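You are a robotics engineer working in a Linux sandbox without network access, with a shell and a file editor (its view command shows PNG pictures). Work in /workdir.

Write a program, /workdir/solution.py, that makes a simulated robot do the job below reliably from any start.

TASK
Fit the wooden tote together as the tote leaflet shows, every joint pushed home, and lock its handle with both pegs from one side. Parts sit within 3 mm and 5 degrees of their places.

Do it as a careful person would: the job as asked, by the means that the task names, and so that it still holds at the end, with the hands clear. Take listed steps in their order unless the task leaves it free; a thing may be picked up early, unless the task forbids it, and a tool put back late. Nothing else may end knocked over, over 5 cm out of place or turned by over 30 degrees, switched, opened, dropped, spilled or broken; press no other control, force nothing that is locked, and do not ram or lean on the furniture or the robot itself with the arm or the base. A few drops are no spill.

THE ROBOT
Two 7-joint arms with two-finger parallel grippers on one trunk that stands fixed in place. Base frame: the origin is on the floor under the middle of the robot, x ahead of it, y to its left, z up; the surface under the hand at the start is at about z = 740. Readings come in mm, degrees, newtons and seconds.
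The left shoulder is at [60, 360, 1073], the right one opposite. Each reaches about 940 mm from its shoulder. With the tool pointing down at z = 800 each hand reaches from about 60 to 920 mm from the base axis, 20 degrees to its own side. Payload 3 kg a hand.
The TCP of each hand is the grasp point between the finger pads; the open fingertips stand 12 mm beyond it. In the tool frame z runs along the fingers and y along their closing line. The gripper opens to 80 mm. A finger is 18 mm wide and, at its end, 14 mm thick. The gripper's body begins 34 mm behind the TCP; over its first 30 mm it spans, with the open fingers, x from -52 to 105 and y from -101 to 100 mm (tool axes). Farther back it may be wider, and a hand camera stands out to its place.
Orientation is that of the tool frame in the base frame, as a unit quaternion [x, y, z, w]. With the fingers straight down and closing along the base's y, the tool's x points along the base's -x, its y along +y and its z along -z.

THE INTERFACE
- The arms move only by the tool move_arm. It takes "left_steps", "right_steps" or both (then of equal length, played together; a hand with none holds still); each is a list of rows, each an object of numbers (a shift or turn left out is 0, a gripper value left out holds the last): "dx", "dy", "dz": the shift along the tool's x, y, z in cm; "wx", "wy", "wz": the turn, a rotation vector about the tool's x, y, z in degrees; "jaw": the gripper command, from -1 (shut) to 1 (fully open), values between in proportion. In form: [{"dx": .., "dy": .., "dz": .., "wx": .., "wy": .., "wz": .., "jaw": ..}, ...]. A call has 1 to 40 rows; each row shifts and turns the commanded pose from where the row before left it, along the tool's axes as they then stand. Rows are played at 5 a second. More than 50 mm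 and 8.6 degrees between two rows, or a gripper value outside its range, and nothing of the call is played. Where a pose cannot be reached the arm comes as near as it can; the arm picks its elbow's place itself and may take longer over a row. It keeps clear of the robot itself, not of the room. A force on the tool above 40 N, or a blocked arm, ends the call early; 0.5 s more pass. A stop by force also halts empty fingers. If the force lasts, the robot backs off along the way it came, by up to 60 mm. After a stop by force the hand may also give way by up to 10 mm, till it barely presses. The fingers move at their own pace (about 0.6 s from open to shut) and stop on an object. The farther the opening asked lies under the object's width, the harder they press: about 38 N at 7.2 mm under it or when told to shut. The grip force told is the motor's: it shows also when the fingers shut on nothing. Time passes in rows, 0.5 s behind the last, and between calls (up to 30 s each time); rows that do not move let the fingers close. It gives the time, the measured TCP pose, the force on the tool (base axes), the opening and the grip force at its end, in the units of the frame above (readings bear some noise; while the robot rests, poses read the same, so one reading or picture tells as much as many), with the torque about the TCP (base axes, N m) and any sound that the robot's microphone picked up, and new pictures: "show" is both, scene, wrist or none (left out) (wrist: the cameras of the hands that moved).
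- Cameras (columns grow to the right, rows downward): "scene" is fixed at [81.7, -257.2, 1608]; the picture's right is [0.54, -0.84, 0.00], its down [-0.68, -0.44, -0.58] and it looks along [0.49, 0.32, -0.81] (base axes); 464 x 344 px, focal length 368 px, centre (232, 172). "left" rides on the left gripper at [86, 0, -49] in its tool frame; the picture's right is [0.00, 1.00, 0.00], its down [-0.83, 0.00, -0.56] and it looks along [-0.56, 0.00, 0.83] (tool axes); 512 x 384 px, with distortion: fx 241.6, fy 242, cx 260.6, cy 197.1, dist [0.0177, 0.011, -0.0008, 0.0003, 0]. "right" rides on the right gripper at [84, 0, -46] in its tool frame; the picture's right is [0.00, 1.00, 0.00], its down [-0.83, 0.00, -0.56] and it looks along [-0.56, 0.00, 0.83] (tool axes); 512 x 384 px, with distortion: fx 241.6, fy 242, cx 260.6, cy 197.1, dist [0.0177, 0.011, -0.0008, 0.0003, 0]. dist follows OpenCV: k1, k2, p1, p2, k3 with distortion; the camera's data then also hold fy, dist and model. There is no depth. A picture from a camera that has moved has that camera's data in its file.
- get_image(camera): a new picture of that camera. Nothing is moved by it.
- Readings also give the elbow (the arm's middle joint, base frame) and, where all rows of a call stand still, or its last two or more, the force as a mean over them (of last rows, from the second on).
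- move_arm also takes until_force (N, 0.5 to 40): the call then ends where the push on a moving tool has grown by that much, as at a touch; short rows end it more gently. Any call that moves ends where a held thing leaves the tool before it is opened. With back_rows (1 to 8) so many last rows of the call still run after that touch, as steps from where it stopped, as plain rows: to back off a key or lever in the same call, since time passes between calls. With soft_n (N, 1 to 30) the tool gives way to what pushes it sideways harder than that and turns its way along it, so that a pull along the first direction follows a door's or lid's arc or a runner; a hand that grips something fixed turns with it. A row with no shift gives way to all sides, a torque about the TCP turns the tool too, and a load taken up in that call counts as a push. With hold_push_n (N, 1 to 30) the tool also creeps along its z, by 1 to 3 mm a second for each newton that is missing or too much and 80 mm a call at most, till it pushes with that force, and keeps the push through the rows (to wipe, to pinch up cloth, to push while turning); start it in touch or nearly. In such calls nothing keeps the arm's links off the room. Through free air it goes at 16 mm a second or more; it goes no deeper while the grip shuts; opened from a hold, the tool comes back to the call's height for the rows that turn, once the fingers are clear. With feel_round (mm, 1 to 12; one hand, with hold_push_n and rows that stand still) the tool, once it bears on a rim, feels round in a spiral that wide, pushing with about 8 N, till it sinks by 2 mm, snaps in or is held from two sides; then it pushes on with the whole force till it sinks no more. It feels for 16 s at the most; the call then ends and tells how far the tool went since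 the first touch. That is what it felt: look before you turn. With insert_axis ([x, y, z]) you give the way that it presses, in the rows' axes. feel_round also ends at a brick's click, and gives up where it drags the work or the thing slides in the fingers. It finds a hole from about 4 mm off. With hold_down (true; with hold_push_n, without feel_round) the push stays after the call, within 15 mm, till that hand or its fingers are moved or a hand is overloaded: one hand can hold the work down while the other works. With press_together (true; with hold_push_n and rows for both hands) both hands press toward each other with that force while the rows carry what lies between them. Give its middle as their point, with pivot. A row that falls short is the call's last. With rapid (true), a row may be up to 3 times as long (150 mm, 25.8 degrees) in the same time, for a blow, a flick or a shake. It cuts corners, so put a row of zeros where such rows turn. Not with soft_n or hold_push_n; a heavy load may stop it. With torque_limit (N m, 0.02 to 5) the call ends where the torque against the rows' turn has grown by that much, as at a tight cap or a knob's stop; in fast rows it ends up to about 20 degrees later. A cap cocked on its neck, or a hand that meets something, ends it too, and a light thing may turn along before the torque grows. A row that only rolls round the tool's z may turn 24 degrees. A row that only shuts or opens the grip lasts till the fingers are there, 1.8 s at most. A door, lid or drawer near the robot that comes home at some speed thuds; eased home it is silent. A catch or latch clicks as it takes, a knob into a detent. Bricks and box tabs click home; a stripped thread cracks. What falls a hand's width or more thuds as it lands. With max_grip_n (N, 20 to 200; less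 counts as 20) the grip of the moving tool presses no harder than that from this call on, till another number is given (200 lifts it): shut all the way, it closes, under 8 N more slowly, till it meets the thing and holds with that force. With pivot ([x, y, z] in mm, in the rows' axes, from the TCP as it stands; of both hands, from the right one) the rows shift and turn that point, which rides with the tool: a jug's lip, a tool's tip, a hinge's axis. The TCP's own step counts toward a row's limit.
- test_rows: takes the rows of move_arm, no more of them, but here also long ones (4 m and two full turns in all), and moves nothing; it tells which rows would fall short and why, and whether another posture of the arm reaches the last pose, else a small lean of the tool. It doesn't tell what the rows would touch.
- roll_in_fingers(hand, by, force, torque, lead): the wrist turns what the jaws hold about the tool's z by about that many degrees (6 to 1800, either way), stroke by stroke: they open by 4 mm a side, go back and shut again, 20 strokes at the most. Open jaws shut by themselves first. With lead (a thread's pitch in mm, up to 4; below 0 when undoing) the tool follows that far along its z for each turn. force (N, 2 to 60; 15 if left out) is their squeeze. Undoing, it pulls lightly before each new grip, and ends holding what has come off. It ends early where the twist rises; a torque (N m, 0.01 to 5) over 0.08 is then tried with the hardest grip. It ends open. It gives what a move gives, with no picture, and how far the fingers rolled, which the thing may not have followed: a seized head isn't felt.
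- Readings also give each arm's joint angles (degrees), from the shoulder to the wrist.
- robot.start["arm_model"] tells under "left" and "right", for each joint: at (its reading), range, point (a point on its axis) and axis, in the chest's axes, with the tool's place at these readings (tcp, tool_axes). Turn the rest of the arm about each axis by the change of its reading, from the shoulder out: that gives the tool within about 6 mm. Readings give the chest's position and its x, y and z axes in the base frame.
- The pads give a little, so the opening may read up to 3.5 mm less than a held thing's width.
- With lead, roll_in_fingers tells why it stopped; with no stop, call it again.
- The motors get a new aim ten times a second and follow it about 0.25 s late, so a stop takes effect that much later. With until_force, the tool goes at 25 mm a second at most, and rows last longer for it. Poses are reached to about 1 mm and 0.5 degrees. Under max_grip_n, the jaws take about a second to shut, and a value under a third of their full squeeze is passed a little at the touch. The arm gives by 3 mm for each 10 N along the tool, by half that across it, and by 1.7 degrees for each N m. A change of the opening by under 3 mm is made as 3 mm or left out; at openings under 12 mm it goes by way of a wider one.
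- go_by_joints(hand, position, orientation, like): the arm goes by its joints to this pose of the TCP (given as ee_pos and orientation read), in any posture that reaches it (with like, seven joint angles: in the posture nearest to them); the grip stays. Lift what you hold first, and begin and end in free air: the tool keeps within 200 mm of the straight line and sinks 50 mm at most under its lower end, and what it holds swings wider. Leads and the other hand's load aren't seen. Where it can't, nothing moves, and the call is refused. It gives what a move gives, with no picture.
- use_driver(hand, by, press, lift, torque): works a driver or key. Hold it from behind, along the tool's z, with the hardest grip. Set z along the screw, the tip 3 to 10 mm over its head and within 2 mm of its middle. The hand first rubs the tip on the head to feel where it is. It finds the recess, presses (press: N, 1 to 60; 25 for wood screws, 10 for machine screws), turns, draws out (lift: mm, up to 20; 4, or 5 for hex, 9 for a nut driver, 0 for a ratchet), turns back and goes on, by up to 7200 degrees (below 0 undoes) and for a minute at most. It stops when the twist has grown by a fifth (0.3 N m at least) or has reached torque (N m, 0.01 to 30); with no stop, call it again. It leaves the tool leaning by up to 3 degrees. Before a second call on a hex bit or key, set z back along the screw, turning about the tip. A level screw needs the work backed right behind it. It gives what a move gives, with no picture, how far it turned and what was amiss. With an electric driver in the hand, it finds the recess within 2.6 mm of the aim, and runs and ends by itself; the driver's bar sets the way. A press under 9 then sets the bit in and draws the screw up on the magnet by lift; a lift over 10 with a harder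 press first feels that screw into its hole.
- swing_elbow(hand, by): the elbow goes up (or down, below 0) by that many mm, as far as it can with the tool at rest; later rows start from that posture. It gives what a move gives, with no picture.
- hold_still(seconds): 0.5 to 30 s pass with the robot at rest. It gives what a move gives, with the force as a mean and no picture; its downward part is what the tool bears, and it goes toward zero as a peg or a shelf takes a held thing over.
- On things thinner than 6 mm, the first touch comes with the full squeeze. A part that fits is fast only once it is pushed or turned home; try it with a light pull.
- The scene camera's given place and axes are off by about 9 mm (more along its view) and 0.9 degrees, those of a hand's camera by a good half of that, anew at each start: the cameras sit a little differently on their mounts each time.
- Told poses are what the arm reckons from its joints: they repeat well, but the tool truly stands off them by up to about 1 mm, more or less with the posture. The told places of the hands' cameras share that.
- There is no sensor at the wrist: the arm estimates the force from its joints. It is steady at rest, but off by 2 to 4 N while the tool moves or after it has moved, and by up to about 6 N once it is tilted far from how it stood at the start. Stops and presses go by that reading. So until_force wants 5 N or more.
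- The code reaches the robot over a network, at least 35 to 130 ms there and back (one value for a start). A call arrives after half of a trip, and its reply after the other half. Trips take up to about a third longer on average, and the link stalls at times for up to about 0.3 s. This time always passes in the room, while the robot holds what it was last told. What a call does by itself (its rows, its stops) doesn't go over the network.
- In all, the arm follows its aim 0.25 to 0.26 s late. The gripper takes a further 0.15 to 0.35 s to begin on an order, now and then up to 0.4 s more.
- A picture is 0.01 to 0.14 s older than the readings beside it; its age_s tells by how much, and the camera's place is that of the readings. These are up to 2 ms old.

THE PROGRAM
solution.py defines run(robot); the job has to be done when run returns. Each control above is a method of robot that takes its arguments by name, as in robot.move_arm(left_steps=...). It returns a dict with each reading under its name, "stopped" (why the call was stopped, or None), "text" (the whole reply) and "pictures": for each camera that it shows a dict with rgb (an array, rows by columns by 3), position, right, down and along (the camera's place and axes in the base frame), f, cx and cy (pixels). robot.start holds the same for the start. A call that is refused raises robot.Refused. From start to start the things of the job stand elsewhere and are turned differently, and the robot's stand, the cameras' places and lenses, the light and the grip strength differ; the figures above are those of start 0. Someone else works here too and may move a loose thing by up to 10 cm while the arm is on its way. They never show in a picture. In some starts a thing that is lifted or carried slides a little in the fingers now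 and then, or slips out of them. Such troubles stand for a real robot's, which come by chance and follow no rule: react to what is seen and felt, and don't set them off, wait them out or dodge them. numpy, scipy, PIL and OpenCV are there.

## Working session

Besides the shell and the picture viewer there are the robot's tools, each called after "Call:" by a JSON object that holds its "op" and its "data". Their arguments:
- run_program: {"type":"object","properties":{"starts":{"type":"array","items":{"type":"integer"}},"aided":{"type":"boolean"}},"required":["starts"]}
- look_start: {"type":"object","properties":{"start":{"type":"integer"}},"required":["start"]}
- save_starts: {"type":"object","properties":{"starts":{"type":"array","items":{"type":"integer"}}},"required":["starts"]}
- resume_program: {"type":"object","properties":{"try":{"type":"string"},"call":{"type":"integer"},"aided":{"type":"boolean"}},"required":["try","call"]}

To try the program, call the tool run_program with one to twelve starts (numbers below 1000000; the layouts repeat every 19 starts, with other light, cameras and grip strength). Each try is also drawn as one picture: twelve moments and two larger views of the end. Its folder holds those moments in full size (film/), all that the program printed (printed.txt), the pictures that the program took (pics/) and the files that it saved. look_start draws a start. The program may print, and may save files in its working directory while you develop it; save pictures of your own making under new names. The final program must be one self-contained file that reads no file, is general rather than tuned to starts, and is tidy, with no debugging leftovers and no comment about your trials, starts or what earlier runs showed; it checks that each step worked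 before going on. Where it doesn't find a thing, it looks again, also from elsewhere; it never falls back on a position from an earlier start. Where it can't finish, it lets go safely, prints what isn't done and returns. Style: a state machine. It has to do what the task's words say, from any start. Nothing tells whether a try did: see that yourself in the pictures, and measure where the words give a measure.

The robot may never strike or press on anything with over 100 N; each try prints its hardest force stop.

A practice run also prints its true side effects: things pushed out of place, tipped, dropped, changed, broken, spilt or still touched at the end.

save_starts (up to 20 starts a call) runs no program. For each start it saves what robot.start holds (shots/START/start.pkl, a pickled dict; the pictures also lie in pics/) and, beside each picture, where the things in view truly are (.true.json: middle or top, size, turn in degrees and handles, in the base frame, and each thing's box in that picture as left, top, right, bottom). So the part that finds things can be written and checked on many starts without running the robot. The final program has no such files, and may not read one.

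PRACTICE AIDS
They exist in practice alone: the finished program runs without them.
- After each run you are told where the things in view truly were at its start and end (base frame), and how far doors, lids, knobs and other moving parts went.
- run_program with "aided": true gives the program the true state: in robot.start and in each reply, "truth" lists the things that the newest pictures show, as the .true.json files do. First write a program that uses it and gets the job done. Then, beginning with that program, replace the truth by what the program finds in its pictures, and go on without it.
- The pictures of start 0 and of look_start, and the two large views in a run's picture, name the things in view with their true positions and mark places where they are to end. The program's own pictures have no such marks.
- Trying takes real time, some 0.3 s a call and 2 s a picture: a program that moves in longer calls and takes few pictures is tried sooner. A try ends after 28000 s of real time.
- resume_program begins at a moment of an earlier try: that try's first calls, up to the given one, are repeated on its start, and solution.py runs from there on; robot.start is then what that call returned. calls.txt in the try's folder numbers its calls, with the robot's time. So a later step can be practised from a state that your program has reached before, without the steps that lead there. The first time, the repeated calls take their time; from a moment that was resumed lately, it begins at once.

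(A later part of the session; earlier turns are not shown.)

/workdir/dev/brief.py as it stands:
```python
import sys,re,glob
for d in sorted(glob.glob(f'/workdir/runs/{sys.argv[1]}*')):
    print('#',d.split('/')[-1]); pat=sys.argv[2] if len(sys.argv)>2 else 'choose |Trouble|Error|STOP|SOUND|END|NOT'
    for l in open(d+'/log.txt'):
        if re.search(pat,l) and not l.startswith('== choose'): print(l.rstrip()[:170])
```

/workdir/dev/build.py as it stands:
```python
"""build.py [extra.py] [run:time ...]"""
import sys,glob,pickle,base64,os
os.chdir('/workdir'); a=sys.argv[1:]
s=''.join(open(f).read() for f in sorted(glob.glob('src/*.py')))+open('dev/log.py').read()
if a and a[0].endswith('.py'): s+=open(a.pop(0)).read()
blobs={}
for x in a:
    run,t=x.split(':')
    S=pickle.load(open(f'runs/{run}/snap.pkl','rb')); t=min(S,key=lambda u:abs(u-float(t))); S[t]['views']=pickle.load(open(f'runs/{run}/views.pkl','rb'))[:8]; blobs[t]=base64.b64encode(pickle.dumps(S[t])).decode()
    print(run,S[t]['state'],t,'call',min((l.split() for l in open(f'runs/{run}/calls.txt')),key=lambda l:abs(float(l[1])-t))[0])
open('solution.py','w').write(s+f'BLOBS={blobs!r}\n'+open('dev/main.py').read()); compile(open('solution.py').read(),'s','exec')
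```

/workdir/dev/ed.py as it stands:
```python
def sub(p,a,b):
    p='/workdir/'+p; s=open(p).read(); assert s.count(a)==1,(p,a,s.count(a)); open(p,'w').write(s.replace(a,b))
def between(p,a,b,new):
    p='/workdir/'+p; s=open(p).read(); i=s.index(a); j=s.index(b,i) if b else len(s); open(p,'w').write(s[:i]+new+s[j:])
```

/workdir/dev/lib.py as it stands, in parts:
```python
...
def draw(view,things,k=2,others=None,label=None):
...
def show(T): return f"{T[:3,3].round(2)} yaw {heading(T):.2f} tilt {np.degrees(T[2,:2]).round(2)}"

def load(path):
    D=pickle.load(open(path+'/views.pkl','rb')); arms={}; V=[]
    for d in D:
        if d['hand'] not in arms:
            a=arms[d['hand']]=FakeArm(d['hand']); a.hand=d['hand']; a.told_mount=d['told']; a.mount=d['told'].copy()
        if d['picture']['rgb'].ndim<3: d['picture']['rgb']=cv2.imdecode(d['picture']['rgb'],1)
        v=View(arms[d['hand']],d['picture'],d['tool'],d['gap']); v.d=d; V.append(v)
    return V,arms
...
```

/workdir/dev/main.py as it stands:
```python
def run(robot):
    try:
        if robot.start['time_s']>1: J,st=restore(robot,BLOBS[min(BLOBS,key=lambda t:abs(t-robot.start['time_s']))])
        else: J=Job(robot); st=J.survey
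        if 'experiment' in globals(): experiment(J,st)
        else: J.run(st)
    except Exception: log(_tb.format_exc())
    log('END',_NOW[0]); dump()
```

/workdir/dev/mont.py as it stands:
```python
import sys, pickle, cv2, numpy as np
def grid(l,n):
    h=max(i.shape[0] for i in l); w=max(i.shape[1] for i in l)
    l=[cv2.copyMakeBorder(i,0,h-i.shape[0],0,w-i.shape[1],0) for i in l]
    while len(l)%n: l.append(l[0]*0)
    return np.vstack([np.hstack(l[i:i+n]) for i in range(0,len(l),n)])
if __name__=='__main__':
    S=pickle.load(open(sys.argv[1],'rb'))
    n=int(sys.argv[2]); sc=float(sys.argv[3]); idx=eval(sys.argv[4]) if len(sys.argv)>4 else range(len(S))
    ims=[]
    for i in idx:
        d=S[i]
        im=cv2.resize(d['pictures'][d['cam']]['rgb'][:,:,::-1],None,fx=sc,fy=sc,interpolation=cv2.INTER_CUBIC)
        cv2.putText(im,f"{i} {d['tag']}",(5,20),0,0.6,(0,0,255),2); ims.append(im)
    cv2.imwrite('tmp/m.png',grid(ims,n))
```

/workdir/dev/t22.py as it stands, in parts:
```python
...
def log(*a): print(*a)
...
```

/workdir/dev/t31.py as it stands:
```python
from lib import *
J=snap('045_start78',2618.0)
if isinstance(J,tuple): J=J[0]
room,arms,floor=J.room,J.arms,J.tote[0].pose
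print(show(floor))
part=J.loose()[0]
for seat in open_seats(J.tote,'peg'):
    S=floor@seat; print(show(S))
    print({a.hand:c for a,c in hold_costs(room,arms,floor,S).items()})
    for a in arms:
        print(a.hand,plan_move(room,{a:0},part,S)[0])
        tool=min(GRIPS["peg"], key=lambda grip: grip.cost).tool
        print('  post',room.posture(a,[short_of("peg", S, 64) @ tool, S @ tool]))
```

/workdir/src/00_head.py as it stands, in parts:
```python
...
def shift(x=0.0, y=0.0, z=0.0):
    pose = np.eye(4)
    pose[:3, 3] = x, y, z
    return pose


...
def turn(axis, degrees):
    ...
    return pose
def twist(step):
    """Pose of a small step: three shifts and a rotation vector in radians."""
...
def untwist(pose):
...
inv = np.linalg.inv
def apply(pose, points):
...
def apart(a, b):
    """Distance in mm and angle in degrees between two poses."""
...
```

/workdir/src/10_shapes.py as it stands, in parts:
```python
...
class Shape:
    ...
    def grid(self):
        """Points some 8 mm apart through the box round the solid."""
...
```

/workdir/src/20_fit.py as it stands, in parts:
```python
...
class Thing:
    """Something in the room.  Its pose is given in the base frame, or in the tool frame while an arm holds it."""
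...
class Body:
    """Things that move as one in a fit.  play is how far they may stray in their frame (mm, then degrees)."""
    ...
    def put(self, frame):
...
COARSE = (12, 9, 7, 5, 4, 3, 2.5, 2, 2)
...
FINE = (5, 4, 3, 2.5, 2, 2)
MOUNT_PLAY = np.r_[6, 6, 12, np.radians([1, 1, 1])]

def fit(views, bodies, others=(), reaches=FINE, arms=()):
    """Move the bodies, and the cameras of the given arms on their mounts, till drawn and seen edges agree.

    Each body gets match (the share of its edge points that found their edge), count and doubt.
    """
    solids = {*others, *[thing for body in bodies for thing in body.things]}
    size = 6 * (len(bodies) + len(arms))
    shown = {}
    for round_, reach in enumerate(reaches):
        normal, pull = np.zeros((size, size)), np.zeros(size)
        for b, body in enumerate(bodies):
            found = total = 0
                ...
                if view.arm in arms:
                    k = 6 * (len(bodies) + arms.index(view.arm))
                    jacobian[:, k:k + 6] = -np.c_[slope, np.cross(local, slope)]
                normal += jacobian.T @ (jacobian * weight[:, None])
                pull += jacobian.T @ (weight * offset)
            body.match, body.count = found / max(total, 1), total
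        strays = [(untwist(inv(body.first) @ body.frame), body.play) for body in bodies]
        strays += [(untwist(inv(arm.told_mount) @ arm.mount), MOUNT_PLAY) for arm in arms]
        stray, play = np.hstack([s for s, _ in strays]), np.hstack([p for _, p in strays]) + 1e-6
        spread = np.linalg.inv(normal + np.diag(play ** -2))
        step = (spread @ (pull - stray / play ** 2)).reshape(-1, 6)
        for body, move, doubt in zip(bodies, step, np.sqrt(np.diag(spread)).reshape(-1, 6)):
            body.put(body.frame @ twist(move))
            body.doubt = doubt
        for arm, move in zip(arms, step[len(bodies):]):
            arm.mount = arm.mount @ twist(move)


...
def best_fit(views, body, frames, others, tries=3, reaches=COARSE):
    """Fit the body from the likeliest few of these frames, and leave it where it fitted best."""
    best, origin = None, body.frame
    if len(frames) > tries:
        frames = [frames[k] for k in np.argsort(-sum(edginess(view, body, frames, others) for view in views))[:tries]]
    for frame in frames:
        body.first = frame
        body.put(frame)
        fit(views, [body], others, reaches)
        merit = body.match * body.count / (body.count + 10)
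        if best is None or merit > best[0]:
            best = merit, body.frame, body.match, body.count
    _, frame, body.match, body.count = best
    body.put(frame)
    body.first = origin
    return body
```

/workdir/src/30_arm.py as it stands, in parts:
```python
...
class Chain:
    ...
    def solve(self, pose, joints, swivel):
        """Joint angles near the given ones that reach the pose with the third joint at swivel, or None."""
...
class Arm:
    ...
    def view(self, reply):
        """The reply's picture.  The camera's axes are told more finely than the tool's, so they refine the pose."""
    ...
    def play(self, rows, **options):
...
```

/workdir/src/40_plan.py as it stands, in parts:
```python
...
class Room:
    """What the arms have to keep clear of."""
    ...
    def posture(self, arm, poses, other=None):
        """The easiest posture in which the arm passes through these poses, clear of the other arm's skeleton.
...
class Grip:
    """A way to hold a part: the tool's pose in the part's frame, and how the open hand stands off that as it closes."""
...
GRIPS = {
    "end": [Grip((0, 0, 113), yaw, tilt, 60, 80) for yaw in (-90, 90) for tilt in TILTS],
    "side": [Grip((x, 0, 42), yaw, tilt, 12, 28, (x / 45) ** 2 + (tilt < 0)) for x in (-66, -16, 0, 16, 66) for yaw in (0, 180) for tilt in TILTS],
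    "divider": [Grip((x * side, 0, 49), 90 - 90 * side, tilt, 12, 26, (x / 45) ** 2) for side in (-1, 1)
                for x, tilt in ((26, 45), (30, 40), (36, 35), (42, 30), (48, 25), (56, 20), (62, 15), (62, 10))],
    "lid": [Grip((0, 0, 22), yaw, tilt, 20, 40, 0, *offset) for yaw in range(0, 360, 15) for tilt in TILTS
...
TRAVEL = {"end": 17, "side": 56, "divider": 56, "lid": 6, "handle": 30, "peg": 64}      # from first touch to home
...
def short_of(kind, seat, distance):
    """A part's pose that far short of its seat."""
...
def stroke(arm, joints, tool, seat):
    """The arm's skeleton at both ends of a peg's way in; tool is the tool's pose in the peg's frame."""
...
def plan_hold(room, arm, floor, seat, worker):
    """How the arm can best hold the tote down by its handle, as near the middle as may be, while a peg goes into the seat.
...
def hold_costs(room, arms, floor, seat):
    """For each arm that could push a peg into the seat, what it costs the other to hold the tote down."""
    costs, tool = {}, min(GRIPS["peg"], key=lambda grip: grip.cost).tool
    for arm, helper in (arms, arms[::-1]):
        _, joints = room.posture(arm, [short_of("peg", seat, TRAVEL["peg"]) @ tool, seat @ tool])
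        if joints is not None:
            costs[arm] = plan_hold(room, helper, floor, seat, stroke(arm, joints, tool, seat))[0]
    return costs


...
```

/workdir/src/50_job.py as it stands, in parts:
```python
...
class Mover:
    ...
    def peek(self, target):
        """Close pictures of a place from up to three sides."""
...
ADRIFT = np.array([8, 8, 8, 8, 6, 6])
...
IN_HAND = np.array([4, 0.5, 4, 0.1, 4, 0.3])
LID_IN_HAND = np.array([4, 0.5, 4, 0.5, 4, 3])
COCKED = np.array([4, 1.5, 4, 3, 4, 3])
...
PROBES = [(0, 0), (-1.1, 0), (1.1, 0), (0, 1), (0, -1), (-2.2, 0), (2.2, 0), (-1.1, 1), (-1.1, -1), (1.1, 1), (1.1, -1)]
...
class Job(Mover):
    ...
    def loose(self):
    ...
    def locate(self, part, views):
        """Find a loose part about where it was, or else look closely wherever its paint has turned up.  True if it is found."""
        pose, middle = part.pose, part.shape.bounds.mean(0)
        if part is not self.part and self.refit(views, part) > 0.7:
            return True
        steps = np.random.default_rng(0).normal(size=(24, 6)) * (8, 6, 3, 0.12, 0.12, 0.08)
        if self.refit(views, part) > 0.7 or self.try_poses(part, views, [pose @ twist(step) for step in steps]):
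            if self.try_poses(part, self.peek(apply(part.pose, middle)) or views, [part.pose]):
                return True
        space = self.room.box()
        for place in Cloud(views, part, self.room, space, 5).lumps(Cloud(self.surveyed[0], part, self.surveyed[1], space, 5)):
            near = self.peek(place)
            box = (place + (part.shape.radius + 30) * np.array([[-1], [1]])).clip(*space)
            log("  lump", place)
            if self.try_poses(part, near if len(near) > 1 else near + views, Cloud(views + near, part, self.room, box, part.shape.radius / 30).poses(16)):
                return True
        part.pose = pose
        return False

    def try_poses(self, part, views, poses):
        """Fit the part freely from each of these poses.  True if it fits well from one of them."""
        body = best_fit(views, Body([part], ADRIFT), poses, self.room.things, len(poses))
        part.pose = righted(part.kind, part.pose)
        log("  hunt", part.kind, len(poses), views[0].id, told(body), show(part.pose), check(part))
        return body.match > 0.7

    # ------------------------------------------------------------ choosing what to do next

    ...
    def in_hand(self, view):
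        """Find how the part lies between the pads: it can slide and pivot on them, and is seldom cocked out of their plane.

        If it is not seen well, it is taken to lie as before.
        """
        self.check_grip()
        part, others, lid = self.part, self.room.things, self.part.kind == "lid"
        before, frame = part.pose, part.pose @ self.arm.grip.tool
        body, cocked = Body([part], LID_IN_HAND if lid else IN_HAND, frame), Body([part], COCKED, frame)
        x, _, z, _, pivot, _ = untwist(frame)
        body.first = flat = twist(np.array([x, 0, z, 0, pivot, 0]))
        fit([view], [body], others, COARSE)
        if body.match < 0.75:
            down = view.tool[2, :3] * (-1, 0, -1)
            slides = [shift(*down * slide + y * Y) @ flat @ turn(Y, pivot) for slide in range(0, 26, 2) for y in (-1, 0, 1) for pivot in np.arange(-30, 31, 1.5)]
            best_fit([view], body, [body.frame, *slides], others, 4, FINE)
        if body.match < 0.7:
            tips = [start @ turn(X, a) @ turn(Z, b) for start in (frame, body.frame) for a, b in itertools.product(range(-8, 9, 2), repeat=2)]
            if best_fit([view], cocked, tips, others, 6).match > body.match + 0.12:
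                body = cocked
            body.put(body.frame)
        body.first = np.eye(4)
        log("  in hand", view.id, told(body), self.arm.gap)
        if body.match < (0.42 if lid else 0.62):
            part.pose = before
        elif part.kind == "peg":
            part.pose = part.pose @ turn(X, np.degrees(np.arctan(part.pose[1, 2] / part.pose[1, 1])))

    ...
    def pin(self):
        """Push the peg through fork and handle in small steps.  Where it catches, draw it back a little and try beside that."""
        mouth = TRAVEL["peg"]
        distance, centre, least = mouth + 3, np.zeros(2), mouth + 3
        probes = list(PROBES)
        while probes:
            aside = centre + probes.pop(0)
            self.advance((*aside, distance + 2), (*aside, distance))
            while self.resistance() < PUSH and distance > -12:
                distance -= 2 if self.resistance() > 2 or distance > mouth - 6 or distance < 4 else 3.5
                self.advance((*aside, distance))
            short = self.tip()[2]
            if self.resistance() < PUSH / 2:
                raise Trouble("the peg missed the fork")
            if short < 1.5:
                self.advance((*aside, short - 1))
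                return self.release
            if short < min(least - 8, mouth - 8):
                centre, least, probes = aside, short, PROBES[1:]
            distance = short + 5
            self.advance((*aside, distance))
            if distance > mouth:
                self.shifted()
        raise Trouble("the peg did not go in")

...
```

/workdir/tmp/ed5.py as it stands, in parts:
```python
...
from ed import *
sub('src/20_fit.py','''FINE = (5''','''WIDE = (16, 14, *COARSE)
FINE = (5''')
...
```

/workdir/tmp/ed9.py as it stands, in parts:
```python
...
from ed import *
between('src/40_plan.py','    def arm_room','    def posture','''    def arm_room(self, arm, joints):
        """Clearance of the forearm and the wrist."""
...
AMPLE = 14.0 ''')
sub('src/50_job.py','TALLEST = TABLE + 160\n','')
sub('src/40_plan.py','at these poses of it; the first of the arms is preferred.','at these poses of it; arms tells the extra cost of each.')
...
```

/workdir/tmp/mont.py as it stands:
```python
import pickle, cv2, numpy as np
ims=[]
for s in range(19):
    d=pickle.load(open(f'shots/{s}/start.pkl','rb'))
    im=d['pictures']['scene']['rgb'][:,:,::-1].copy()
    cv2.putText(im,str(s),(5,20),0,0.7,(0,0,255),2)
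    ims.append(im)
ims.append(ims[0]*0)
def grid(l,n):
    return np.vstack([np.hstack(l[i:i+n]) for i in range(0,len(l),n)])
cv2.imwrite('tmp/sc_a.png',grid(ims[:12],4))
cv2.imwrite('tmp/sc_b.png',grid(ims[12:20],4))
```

```bash
cd /workdir/dev; cat > e1.py <<'E'
from ed import *
sub('src/40_plan.py','''    costs, tool = {}, min(GRIPS["peg"], key=lambda grip: grip.cost).tool
    for arm, helper in (arms, arms[::-1]):
        _, joints = room.posture(arm, [short_of("peg", seat, TRAVEL["peg"]) @ tool, seat @ tool])
        if joints is not None:
            costs[arm] = plan_hold(room, helper, floor, seat, stroke(arm, joints, tool, seat))[0]
    return costs
''','''    costs, tools = {}, [Grip((-13.5, 0, 0), 180, tilt, 18, 28).tool for tilt in (0, 15, -15, 30)]
    for (arm, helper), tool in itertools.product((arms, arms[::-1]), tools):
        if arm not in costs:
            _, joints = room.posture(arm, [short_of("peg", seat, TRAVEL["peg"]) @ tool, seat @ tool])
            if joints is not None:
                costs[arm] = plan_hold(room, helper, floor, seat, stroke(arm, joints, tool, seat))[0]
    return costs
''')
sub('src/20_fit.py','''    body.first = origin
    return body

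''','''    body.first = origin
    return body


def better_fit(views, body, *search):
    """Leave a fitted body where it is, unless it fits clearly better from one of some other frames."""
    frame, match = body.frame, body.match
    if best_fit(views, body, *search).match < match + 0.08:
        body.put(frame)
        body.match = match

''')
between('src/50_job.py','        part, others, lid = self.part, self.room.things','        log("  in hand"','''        part, others, lid = self.part, self.room.things, self.part.kind == "lid"
        before, body = part.pose, Body([part], LID_IN_HAND if lid else IN_HAND, part.pose @ self.arm.grip.tool)
        frame, (x, _, z, _, pivot, _) = body.frame, untwist(body.frame)
        body.first = flat = twist(np.array([x, 0, z, 0, pivot, 0]))
        fit([view], [body], others, COARSE)
        if body.match < 0.75:
            down = view.tool[2, :3] * (-1, 0, -1)
            slides = [shift(*down * slide + y * Y) @ flat @ turn(Y, pivot) for slide in range(0, 26, 2) for y in (-1, 0, 1) for pivot in np.arange(-30, 31, 1.5)]
            better_fit([view], body, slides, others, 4, FINE)
        if body.match < 0.7:
            tips = [start @ turn(X, a) @ turn(Z, b) for start in (frame, body.frame) for a, b in itertools.product(range(-8, 9, 2), repeat=2)]
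            body.play = loose(COCKED)
            better_fit([view], body, tips, others, 6)
        body.first = np.eye(4)
''')
E
grep -n "COCKED\|\.play" ../src/*.py | grep -v "self.play(\|arm.play"; cat t22.py
```

```text
../src/20_fit.py:125:        self.play = np.r_[play[:3], np.radians(play[3:])]
../src/20_fit.py:127:        self.doubt = self.play
../src/20_fit.py:180:        strays = [(untwist(inv(body.first) @ body.frame), body.play) for body in bodies]
../src/50_job.py:129:COCKED = np.array([4, 1.5, 4, 3, 4, 3])
../src/50_job.py:489:        body, cocked = Body([part], LID_IN_HAND if lid else IN_HAND, frame), Body([part], COCKED, frame)
from lib import *
V,A=load('/workdir/runs/042_start58'); 
def log(*a): print(*a)
def told(b): return f"m {b.match:.2f}/{b.count} {(untwist(inv(b.first)@b.frame)*[1,1,1,57,57,57]).round(1)}"
J=object.__new__(Job); g=[g for g in GRIPS['peg'] if g.name[2:]==(30,10,0)][0]
for i in (94,95,97):
    v=V[i]; v.id=i; v.arm.mount=v.d['mount']; T=[Thing(k_,p) for k_,p in v.d['things']]
    peg=min((t for t in T if t.kind=='peg'),key=lambda t:apart(t.pose,v.tool)[0]); peg.holder=v.arm; peg.pose=inv(g.tool) if i==94 else last
    J.room=Room(T); J.part=peg; J.arm=v.arm; v.arm.grip=g; v.arm.gap=17; t=time.time(); J.in_hand(v); last=peg.pose; print(last[1])
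```

```bash
cd /workdir/dev; sed -i 's/body.play = loose(COCKED)/body.play = COCKED/' e1.py; cat >> e1.py <<'E'
sub('src/20_fit.py','''        self.play = np.r_[play[:3], np.radians(play[3:])]
        self.match = self.count = 0
        self.doubt = self.play
''','''        self.play, self.match, self.count = play, 0, 0
''')
sub('src/20_fit.py','MOUNT_PLAY = np.r_[6, 6, 12, np.radians([1, 1, 1])]','MOUNT_PLAY = np.array([6, 6, 12, 1, 1, 1])')
sub('src/20_fit.py','''    Each body gets match (the share of its edge points that found their edge), count and doubt.''','''    Each body gets count (how many of its edge points are in view) and match (the share of them that found their edge).''')
between('src/20_fit.py','        stray, play = np.hstack','        for arm, move in zip(arms','''        stray, play = np.hstack([s for s, _ in strays]), np.hstack([np.r_[p[:3], np.radians(p[3:])] for _, p in strays]) + 1e-6
        step = np.linalg.solve(normal + np.diag(play ** -2), pull - stray / play ** 2).reshape(-1, 6)
        for body, move in zip(bodies, step):
            body.put(body.frame @ twist(move))
''')
sub('src/50_job.py','''            if self.try_poses(part, self.peek(apply(part.pose, middle)) or views, [part.pose]):
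''','''            if self.try_poses(part, self.peek(apply(part.pose, middle)) or views, [part.pose], 0.62):
''')
sub('src/50_job.py','def try_poses(self, part, views, poses):','def try_poses(self, part, views, poses, enough=0.7):')
sub('src/50_job.py','''        return body.match > 0.7

    # ------------------------------------------------------------ choosing''','''        return body.match > enough

    # ------------------------------------------------------------ choosing''')
sub('src/50_job.py','''            if short < min(least - 8, mouth - 8):
                centre, least, probes = aside, short, PROBES[1:]
''','''            if short < least - 12:
                centre, least, probes = aside, short, PROBES[1:5]
''')
E
python e1.py; grep -n doubt ../src/*.py; python t22.py; python t31.py
cat > t32.py <<'E'
from lib import *
def log(*a): print(*a)
def told(b): return f"m {b.match:.2f}/{b.count} {(untwist(inv(b.first)@b.frame)*[1,1,1,57,57,57]).round(1)}"
V,A=load('/workdir/runs/045_start78'); J=object.__new__(Job); g=[g for g in GRIPS['peg'] if g.name==((-13.5,0,0),180,0,0,0)][0]
for i in (81,82,83,84,85):
    v=V[i]; v.id=i; v.arm.mount=v.d['mount']; T=[Thing(k_,p) for k_,p in v.d['things']]
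    peg=min((t for t in T if t.kind=='peg'),key=lambda t:apart(t.pose,v.tool)[0]); peg.holder=v.arm; peg.pose=inv(g.tool) if i==81 else last
    J.room=Room(T); J.part=peg; J.arm=v.arm; v.arm.grip=g; v.arm.gap=17; t=time.time(); J.in_hand(v); last=peg.pose
E
python t32.py
```

```text
  in hand 94 m 0.83/107 [ 0.8 -0.1 -0.1 -5.6 -0.6 -5.4] 17
[-0.03 -1.    0.   -0.69]
  in hand 95 m 0.83/109 [ 1.4 -0.2 -0.6 -5.6 -1.9 -5.2] 17
[-0.03 -1.   -0.   -0.66]
  in hand 97 m 0.76/108 [ 0.7 -0.3 -1.9  0.  -3.1 -0.1] 17
[-0.   -1.   -0.   -0.29]
[482.4  226.69 758.01] yaw -145.51 tilt [-0. -0.]
[547.84 308.04 878.01] yaw -55.51 tilt [-0.  0.]
{'left': np.float64(3.6490777895308266)}
left 2.6771101260697807
  post (inf, None)
right 100.0
  post (inf, None)
  in hand 81 m 0.75/104 [ 0.6  0.2  0.6  0.  -1.8  0.4] 17
  in hand 82 m 0.73/103 [ 0.5  0.2 -0.1 -0.  -3.   0.4] 17
  in hand 83 m 0.70/104 [ 0.5  0.2 -0.5 -0.  -3.6  0.2] 17
  in hand 84 m 0.76/103 [ 0.5  0.1 -0.3 -0.  -3.1  0.2] 17
  in hand 85 m 0.73/103 [ 0.6  0.2 -0.6 -0.  -3.2  0.2] 17
```

```bash
cd /workdir; echo "PATIENCE=4" > dev/x_short.py; python dev/build.py dev/x_short.py
```

```text
(no output)
```

Call:
{"op": "run_program", "data": {"starts": [71,72,73,74], "aided": true}}

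```text
start 71: the program ran to its end; ended at 1070 s after 715 calls; force stops 0; side effects: none; picture: runs/046_start71/film.png
truly, at the start (base frame, mm): tote floor middle [528.0, 81.0, 749.0], turned 147.0 degrees; tote end middle [596.0, 419.0, 819.0], turned -25.0 degrees; tote side middle [649.0, -163.0, 788.0], turned -88.0 degrees; tote divider middle [551.0, 325.0, 788.0], turned -25.0 degrees; locking peg middle [536.0, -133.0, 760.0], turned 57.0 degrees; tote end middle [573.0, 372.0, 819.0], turned -25.0 degrees; tote side middle [701.0, -162.0, 788.0], turned -88.0 degrees; tote divider middle [530.0, 280.0, 788.0], turned -25.0 degrees; locking peg middle [509.0, -174.0, 760.0], turned 57.0 degrees; tote lid middle [739.0, 274.0, 756.0], turned -4.0 degrees; tote handle middle [815.0, -31.0, 755.0], turned -92.0 degrees; peg rest middle [525.0, -155.0, 750.0], turned -123.0 degrees; short board stand middle [675.0, -162.0, 758.0], turned 2.0 degrees; wing nut middle [559.0, -430.0, 752.0], turned 110.0 degrees; round spacer middle [632.0, -435.0, 750.0], turned 90.0 degrees; long board stand middle [563.0, 349.0, 758.0], turned -115.0 degrees
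truly, at the end (base frame, mm): tote floor middle [532.0, 83.0, 749.0], turned 146.0 degrees; tote end middle [615.0, 28.0, 817.0], turned 56.0 degrees; tote side middle [560.0, 125.0, 786.0], turned -34.0 degrees; tote divider middle [500.0, 104.0, 786.0], turned 56.0 degrees; locking peg middle [446.0, 133.0, 877.0], turned 146.0 degrees; tote end middle [449.0, 139.0, 817.0], turned -124.0 degrees; tote side middle [504.0, 42.0, 786.0], turned -34.0 degrees; tote divider middle [563.0, 62.0, 786.0], turned 56.0 degrees; locking peg middle [481.0, -107.0, 747.0], turned 122.0 degrees; tote lid middle [532.0, 83.0, 824.0], turned -34.0 degrees; tote handle middle [532.0, 83.0, 878.0], turned -34.0 degrees; wing nut middle [559.0, -430.0, 752.0], turned 110.0 degrees
Trouble: the end slipped out of the fingers.
Trouble: the divider did not go in.
Trouble: the peg did not go in.
Not fitted: peg.

start 72: the program ran to its end; ended at 803 s after 498 calls; force stops 0; side effects: none; picture: runs/046_start72/film.png
truly, at the start (base frame, mm): tote floor middle [700.0, 171.0, 749.0], turned -90.0 degrees; tote end middle [648.0, 501.0, 819.0], turned -33.0 degrees; tote side middle [705.0, -153.0, 788.0], turned -93.0 degrees; tote divider middle [592.0, 414.0, 788.0], turned -33.0 degrees; locking peg middle [597.0, -108.0, 760.0], turned 79.0 degrees; tote end middle [620.0, 457.0, 819.0], turned -33.0 degrees; tote side middle [757.0, -156.0, 788.0], turned -93.0 degrees; tote divider middle [565.0, 372.0, 788.0], turned -33.0 degrees; locking peg middle [588.0, -156.0, 760.0], turned 79.0 degrees; tote lid middle [832.0, 240.0, 756.0], turned 0.0 degrees; tote handle middle [503.0, 61.0, 755.0], turned -88.0 degrees; peg rest middle [595.0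, -133.0, 750.0], turned -101.0 degrees; wing nut middle [609.0, -380.0, 752.0], turned 110.0 degrees; short board stand middle [731.0, -155.0, 758.0], turned -3.0 degrees; round spacer middle [682.0, -385.0, 750.0], turned 90.0 degrees; wing nut middle [609.0, -455.0, 752.0], turned 110.0 degrees
truly, at the end (base frame, mm): tote floor middle [628.0, 143.0, 749.0], turned -86.0 degrees; tote end middle [621.0, 244.0, 817.0], turned 4.0 degrees; tote side middle [578.0, 140.0, 786.0], turned -86.0 degrees; tote divider middle [625.0, 181.0, 786.0], turned 4.0 degrees; locking peg middle [629.0, 43.0, 877.0], turned 94.0 degrees; tote end middle [635.0, 43.0, 817.0], turned 4.0 degrees; tote side middle [678.0, 147.0, 786.0], turned -86.0 degrees; tote divider middle [630.0, 105.0, 786.0], turned -176.0 degrees; locking peg middle [615.0, 244.0, 877.0], turned 94.0 degrees; tote lid middle [627.0, 144.0, 824.0], turned -86.0 degrees; tote handle middle [628.0, 144.0, 878.0], turned -86.0 degrees

start 73: the program ran to its end; ended at 718 s after 497 calls; force stops 0; side effects: none; picture: runs/046_start73/film.png
truly, at the start (base frame, mm): tote floor middle [530.0, 275.0, 749.0], turned 6.0 degrees; tote end middle [597.0, 576.0, 819.0], turned 31.0 degrees; tote side middle [695.0, -116.0, 788.0], turned -92.0 degrees; tote divider middle [650.0, 487.0, 788.0], turned 31.0 degrees; locking peg middle [580.0, -87.0, 760.0], turned 52.0 degrees; tote end middle [624.0, 532.0, 819.0], turned 31.0 degrees; tote side middle [747.0, -118.0, 788.0], turned -92.0 degrees; tote divider middle [676.0, 444.0, 788.0], turned 31.0 degrees; locking peg middle [550.0, -126.0, 760.0], turned 52.0 degrees; tote lid middle [768.0, 334.0, 756.0], turned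 -98.0 degrees; tote handle middle [826.0, 92.0, 755.0], turned -86.0 degrees; peg rest middle [568.0, -108.0, 750.0], turned -128.0 degrees; wing nut middle [609.0, -330.0, 752.0], turned 110.0 degrees; round spacer middle [682.0, -335.0, 750.0], turned 90.0 degrees; wing nut middle [609.0, -405.0, 752.0], turned 110.0 degrees; short board stand middle [721.0, -117.0, 758.0], turned -2.0 degrees
truly, at the end (base frame, mm): tote floor middle [531.0, 276.0, 749.0], turned 6.0 degrees; tote end middle [631.0, 287.0, 817.0], turned -84.0 degrees; tote side middle [526.0, 327.0, 786.0], turned -174.0 degrees; tote divider middle [569.0, 281.0, 786.0], turned -84.0 degrees; tote end middle [431.0, 267.0, 817.0], turned 96.0 degrees; tote side middle [536.0, 227.0, 786.0], turned -174.0 degrees; tote divider middle [493.0, 273.0, 786.0], turned -84.0 degrees; tote lid middle [532.0, 277.0, 824.0], turned -174.0 degrees; tote handle middle [530.0, 277.0, 878.0], turned 6.0 degrees

start 74: the program ran to its end; ended at 1076 s after 589 calls; force stops 0; side effects: none; picture: runs/046_start74/film.png
truly, at the start (base frame, mm): tote floor middle [527.0, 167.0, 749.0], turned 97.0 degrees; tote end middle [610.0, 503.0, 819.0], turned -23.0 degrees; tote side middle [658.0, -145.0, 788.0], turned -87.0 degrees; tote divider middle [570.0, 408.0, 788.0], turned -23.0 degrees; locking peg middle [464.0, -51.0, 760.0], turned 59.0 degrees; tote end middle [590.0, 456.0, 819.0], turned -23.0 degrees; tote side middle [710.0, -142.0, 788.0], turned -87.0 degrees; tote divider middle [551.0, 361.0, 788.0], turned -23.0 degrees; locking peg middle [439.0, -93.0, 760.0], turned 59.0 degrees; tote lid middle [754.0, 235.0, 756.0], turned -6.0 degrees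; tote handle middle [781.0, -116.0, 755.0], turned -83.0 degrees; wing nut middle [559.0, -380.0, 752.0], turned 110.0 degrees; round spacer middle [632.0, -385.0, 750.0], turned 90.0 degrees; wing nut middle [559.0, -455.0, 752.0], turned 110.0 degrees; round spacer middle [632.0, -455.0, 750.0], turned 90.0 degrees; round spacer middle [702.0, -385.0, 750.0], turned 90.0 degrees
truly, at the end (base frame, mm): tote floor middle [527.0, 168.0, 749.0], turned 97.0 degrees; tote end middle [540.0, 69.0, 817.0], turned -173.0 degrees; tote side middle [577.0, 174.0, 786.0], turned -83.0 degrees; tote divider middle [523.0, 205.0, 786.0], turned 7.0 degrees; locking peg middle [464.0, -51.0, 760.0], turned 59.0 degrees; tote end middle [514.0, 267.0, 817.0], turned -173.0 degrees; tote side middle [478.0, 161.0, 786.0], turned -83.0 degrees; tote divider middle [532.0, 129.0, 786.0], turned 7.0 degrees; locking peg middle [439.0, -93.0, 760.0], turned 59.0 degrees; tote lid middle [527.0, 167.0, 824.0], turned 97.0 degrees; tote handle middle [746.0, -72.0, 753.0], turned -82.0 degrees; wing nut middle [559.0, -455.0, 752.0], turned 110.0 degrees; wing nut middle [559.0, -380.0, 752.0], turned 110.0 degrees
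Trouble: the lid slipped out of the fingers.
Trouble: the hand was stopped as it rose.
Trouble: the handle is not found.
Trouble: the handle is not found.
Not fitted: handle, peg, peg.
```

```bash
cd /workdir; python dev/brief.py 046 'drag |Trouble|Error|SOUND|END|NOT|LOST|rehears|TRUE'
```

```text
# 046_start71
rehearsal {'end': 0.0, 'side': 1.5, 'divider': 7.1, 'lid': 0.0, 'handle': 100.0, 'peg': 8.7}
Trouble: the end slipped out of the fingers
LOST end [595.7 418.2 962.5] yaw 64.58 tilt [0.07 0.32] from [595.68 418.51 759.43] yaw -25.51 tilt [0.01 0.1 ]
rehearsal {'end': 0.0, 'side': 1.6, 'divider': 7.1, 'lid': 0.0, 'handle': 100.0, 'peg': 6.5}
Trouble: the divider did not go in
== drag t=691.5 real=917
drag handle right [-12.5   21.65   0.  ]
  seated 118 m 0.95/41 [ 0.  0. -0. -0.  0.  0.] true-est [ 0.4  0.6 -0. ] short -0.2 TRUE short -0 end [-0.7 -0.   0. ]
Trouble: the peg did not go in
END 1070.3
# 046_start72
rehearsal {'end': 0.0, 'side': 100.0, 'divider': 7.1, 'lid': 2.5, 'handle': 0.0, 'peg': 5.6}
== drag t=32.4 real=120
drag floor left [-51.96 -30.     0.  ]
rehearsal {'end': 0.0, 'side': 100.0, 'divider': 8.5, 'lid': 0.7, 'handle': 3.7, 'peg': 4.8}
== drag t=91.8 real=247
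drag floor right [-25.   0.   0.]
rehearsal {'end': 0.0, 'side': 2.5, 'divider': 8.6, 'lid': 0.7, 'handle': 3.9, 'peg': 4.8}
  seated 76 m 0.93/40 [-0. -0.  0.  0. -0.  0.] true-est [-0.1 -0.1 -0.2] short -0.3 TRUE short 1 end [-0.3 -0.1  0.1]
  seated 84 m 0.93/40 [ 0.  0.  0.  0. -0. -0.] true-est [ 0.5  0.7 -0.9] short -0.4 TRUE short -0 end [-0.5  0.4 -0. ]
END 803.0
# 046_start73
rehearsal {'end': 0.2, 'side': 2.4, 'divider': 7.1, 'lid': 0.1, 'handle': 3.0, 'peg': 8.5}
  seated 77 m 0.67/48 [ 0. -0. -0. -0. -0.  0.] true-est [-0.5 -0.2 -1.1] short 0.6 TRUE short 1 end [-1.1  0.6 -0.1]
  seated 84 m 0.83/37 [-0.3 -0.   0.1 -0.  -0.6 -0.2] true-est [-1.   1.3 -0.9] short -0.5 TRUE short 1 end [ 1.4  0.2 -0. ]
END 717.5
# 046_start74
rehearsal {'end': 0.0, 'side': 1.5, 'divider': 7.0, 'lid': 0.0, 'handle': 4.2, 'peg': 11.7}
    SOUND heard: thud
Trouble: the lid slipped out of the fingers
LOST lid [527.1 167.9 898.2] yaw 142.08 tilt [0.07 0.22] from [753.54 233.97 746.17] yaw 173.76 tilt [-0.03 -0.07]
Trouble: the hand was stopped as it rose
LOST handle [763.6 -46.4 949.2] yaw -83.19 tilt [-0.01  0.16] from [ 781.29 -115.01  755.58] yaw -83.39 tilt [0.03 0.  ]
Trouble: the handle is not found
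Trouble: the handle is not found
END 1075.8
```

```bash
cd /workdir; grep -n "^==\|Trouble" runs/046_start74/log.txt | tail -22 | tr '\n' ';'; echo; n=$(grep -n "choose handle" runs/046_start74/log.txt | head -1 | cut -d: -f1); sed -n "$n,\$p" runs/046_start74/log.txt | cut -c1-170 | grep -v "find \|see peg" | head -50
```

```text
206:Trouble: the lid slipped out of the fingers;207:== recover t=379.4 real=608;209:== search t=386.4 real=614;221:== choose t=452.9 real=688;223:== fetch t=452.9 real=688;228:== bring t=480.9 real=709;229:== align t=487.5 real=717;239:== insert t=499.1 real=732;244:== release t=504.5 real=741;245:== check t=507.6 real=744;248:== choose t=508.6 real=745;250:== fetch t=508.6 real=745;255:== bring t=530.8 real=769;257:Trouble: the hand was stopped as it rose;258:== recover t=532.1 real=771;260:== search t=540.2 real=776;289:Trouble: the handle is not found;290:== recover t=799.8 real=1044;291:== search t=811.4 real=1051;320:Trouble: the handle is not found;321:== recover t=1064.4 real=1297;322:== finish t=1075.8 real=1304;
choose handle right 4.2 ((-70, 0, 7), 180, 0, 10, 0) 0
== fetch t=508.6 real=745
  see handle 72 m 0.97/129 [-1.5  0.1  0.6 -0.  -0.   0. ] true-est [-0.2 -1.1 -0.5]
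  see handle 73 m 0.95/248 [ 0.1  0.1  0.1  0.  -0.  -0. ] true-est [-0.3 -1.  -0.6]
  gap 26.0 [-0.6 -0.2  0.2]
  in hand 74 m 1.00/76 [ 0.7 -0.1  0.3 -0.   0.1 -0. ] 25.8
== bring t=530.8 real=769
    STOP right stopped in row 4 (right hand): the held thing left the tool; the commanded pose is now the measured one
Trouble: the hand was stopped as it rose
== recover t=532.1 real=771
LOST handle [763.6 -46.4 949.2] yaw -83.19 tilt [-0.01  0.16] from [ 781.29 -115.01  755.58] yaw -83.39 tilt [0.03 0.  ]
== search t=540.2 real=776
  see handle 80 m 0.30/1077 [-2.8  9.3  0.1 -0.   0.   1.9] true-est [-44.2  39.1  -2.7]
  hunt handle 24 75 m 0.54/1035 [ -3.8 -28.3  -3.  -47.4   4.2   4.4] [ 761.68 -111.62  752.66] yaw -79.13 tilt [ -5.5  -42.13] true-est [-15.7  39.6   0.3]
  lump [735. -10. 765.]
  hunt handle 16 81 m 0.68/868 [-81.6  -0.8  -4.5   5.8 135.4 107.3] [742.53 -32.34 758.05] yaw 98.12 tilt [ -1.29 -27.82] true-est [  3.5 -39.7  -5.1]
  lump [ 760. -140.  765.]
  hunt handle 16 84 m 0.59/893 [-55.2   0.4  -0.2   1.  177.5   1.7] [750.03 -87.01 758.91] yaw -81.74 tilt [-0.37 26.84] true-est [-4.  15.  -5.9]
  lump [575. 190. 865.]
  hunt handle 16 87 m 0.38/279 [-134.8    0.2  -15.3    8.4  -90.7   -4.1] [737.94  47.5  746.3 ] yaw -173.13 tilt [ 46.35 -33.61] true-est [   8.1 -119.5    6.7]
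  see handle 95 m 0.17/2015 [ 0.  -2.2 -0.1  0.   0.   1.1] true-est [-33.1  43.3  -2.5]
  hunt handle 24 75 m 0.54/1714 [ -5.  -21.7   7.5 -44.7   0.5   0.6] [ 757.01 -113.21  762.99] yaw -81.91 tilt [ -0.71 -40.48] true-est [-11.   41.2 -10. ]
  lump [735.  -5. 760.]
  hunt handle 16 96 m 0.65/877 [ -68.1    2.    -5.9 -105.2    0.4   -2.4] [744.71 -46.14 758.3 ] yaw -81.97 tilt [ 1.37 27.98] true-est [  1.3 -25.9  -5.3]
  lump [ 760. -135.  760.]
  hunt handle 16 99 m 0.62/907 [ 39.4  -3.3  -2.3 162.9  -0.3  -1.9] [748.5  -85.44 755.62] yaw -81.71 tilt [ 0.05 12.87] true-est [-2.5 13.4 -2.6]
  lump [ 725. -330.  840.]
  hunt handle 16 102 m 0.46/528 [ 100.8   -9.1   22.4 -123.2  -21.1   97.5] [ 749.27 -187.17  775.54] yaw -12.88 tilt [-43.67  35.75] true-est [ -3.3 115.2 -22.5]
Trouble: the handle is not found
== recover t=799.8 real=1044
== search t=811.4 real=1051
  see handle 110 m 0.29/1073 [-0.4  9.2  0.  -0.   0.   1.9] true-est [-44.4  41.5  -2.6]
  hunt handle 24 105 m 0.55/1034 [ -6.1 -28.6  -2.3 -47.6   4.2   4.3] [ 761.21 -111.69  753.32] yaw -79.24 tilt [ -5.4  -42.27] true-est [-15.2  39.7  -0.3]
  lump [735. -10. 765.]
  hunt handle 16 111 m 0.66/881 [-63.8  -1.9  -3.9  76.5  -6.6  -4. ] [745.21 -49.91 758.14] yaw -81.95 tilt [ 1.25 27.85] true-est [  0.8 -22.1  -5.1]
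  lump [ 760. -140.  765.]
  hunt handle 16 114 m 0.58/902 [ 22.1  -0.    1.2   2.2   2.4 178.6] [747.73 -71.86 759.65] yaw 98.37 tilt [  0.2 -26.5] true-est [-1.7 -0.1 -6.7]
  lump [ 750. -350.  805.]
  hunt handle 16 117 m 0.37/824 [-132.1   24.3   11.7  -94.4  112.4    1.2] [ 740.31 -206.44  758.31] yaw 3.72 tilt [ 2.52 23.44] true-est [  5.7 134.4  -5.3]
  see handle 125 m 0.18/2006 [-0.5 -2.7 -0.1 -0.   0.   1.2] true-est [-32.5  42.8  -2.5]
  hunt handle 24 105 m 0.53/1707 [ -4.5 -21.1   7.1 -45.3   0.6   0.6] [ 757.04 -113.25  762.56] yaw -81.84 tilt [ -0.79 -40.88] true-est [-11.   41.3  -9.6]
  lump [735.  -5. 760.]
  hunt handle 16 126 m 0.62/878 [-45.6   1.4  -5.3   0.4 141.4 108.3] [747.82 -68.47 758.47] yaw 98.06 tilt [ -0.21 -28.1 ] true-est [-1.8 -3.5 -5.5]
  lump [ 760. -135.  760.]
  hunt handle 16 129 m 0.58/902 [  -6.8   -0.1    0.1    0.3    1.7 -179. ] [748.78 -75.16 758.66] yaw -81.84 tilt [ 0.07 27.15] true-est [-2.8  3.2 -5.7]
  lump [ 750. -350.  805.]
  hunt handle 16 132 m 0.35/782 [ 130.8   -4.2    5.9 -131.9 -111.2   47.8] [ 760.91 -205.59  762.03] yaw 3.23 tilt [ 5.09 22.95] true-est [-14.9 133.6  -9. ]
Trouble: the handle is not found
== recover t=1064.4 real=1297
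== finish t=1075.8 real=1304
```

```bash
cd /workdir/dev; cat > t33.py <<'E'
from lib import *
def told(b): return f"m {b.match:.2f}/{b.count} {(untwist(inv(b.first)@b.frame)*[1,1,1,57,57,57]).round(1)}"
V,A=load('/workdir/runs/046_start74')
for v in V: v.arm.mount=v.d['mount']
T=[Thing(k,p) for k,p in V[81].d['things']]; h=[t for t in T if t.kind=='handle'][0]
h.pose=shift(746,-72,753)@turn(Z,-82)@turn(X,90)
for idx in ([81,82,83],[84,85,86],range(75,81)):
    b=Body([h],ADRIFT); fit([V[i] for i in idx],[b],T,COARSE); print(told(b),show(h.pose))
b=Body([h],ADRIFT); fit([V[i] for i in (81,82,83,84,85,86)],[b],T,COARSE); print(told(b),show(h.pose))
cv2.imwrite('../tmp/m.png',grid([draw(V[i],[h],1.5,T,str(i)) for i in (81,82,84,85)],2))
E
python t33.py
```

```text
m 0.91/754 [ 0.8 -0.3  0.4  0.4  0.2  0. ] [745.68 -72.86 752.73] yaw -81.79 tilt [ 0.05 57.29]
m 0.91/757 [-0.1 -0.4 -0.2  0.2 -0.1  0.1] [745.82 -72.72 752.32] yaw -81.84 tilt [ 0.12 57.29]
m 0.89/1127 [ 0.7 -0.1 -0.5  0.6  0.  -0.1] [746.41 -73.34 752.27] yaw -81.79 tilt [-0.01 57.28]
m 0.91/1511 [-0.6  0.3  0.6 -0.7 -0.   0.1] [745.76 -72.85 752.54] yaw -81.81 tilt [ 0.09 57.29]
```

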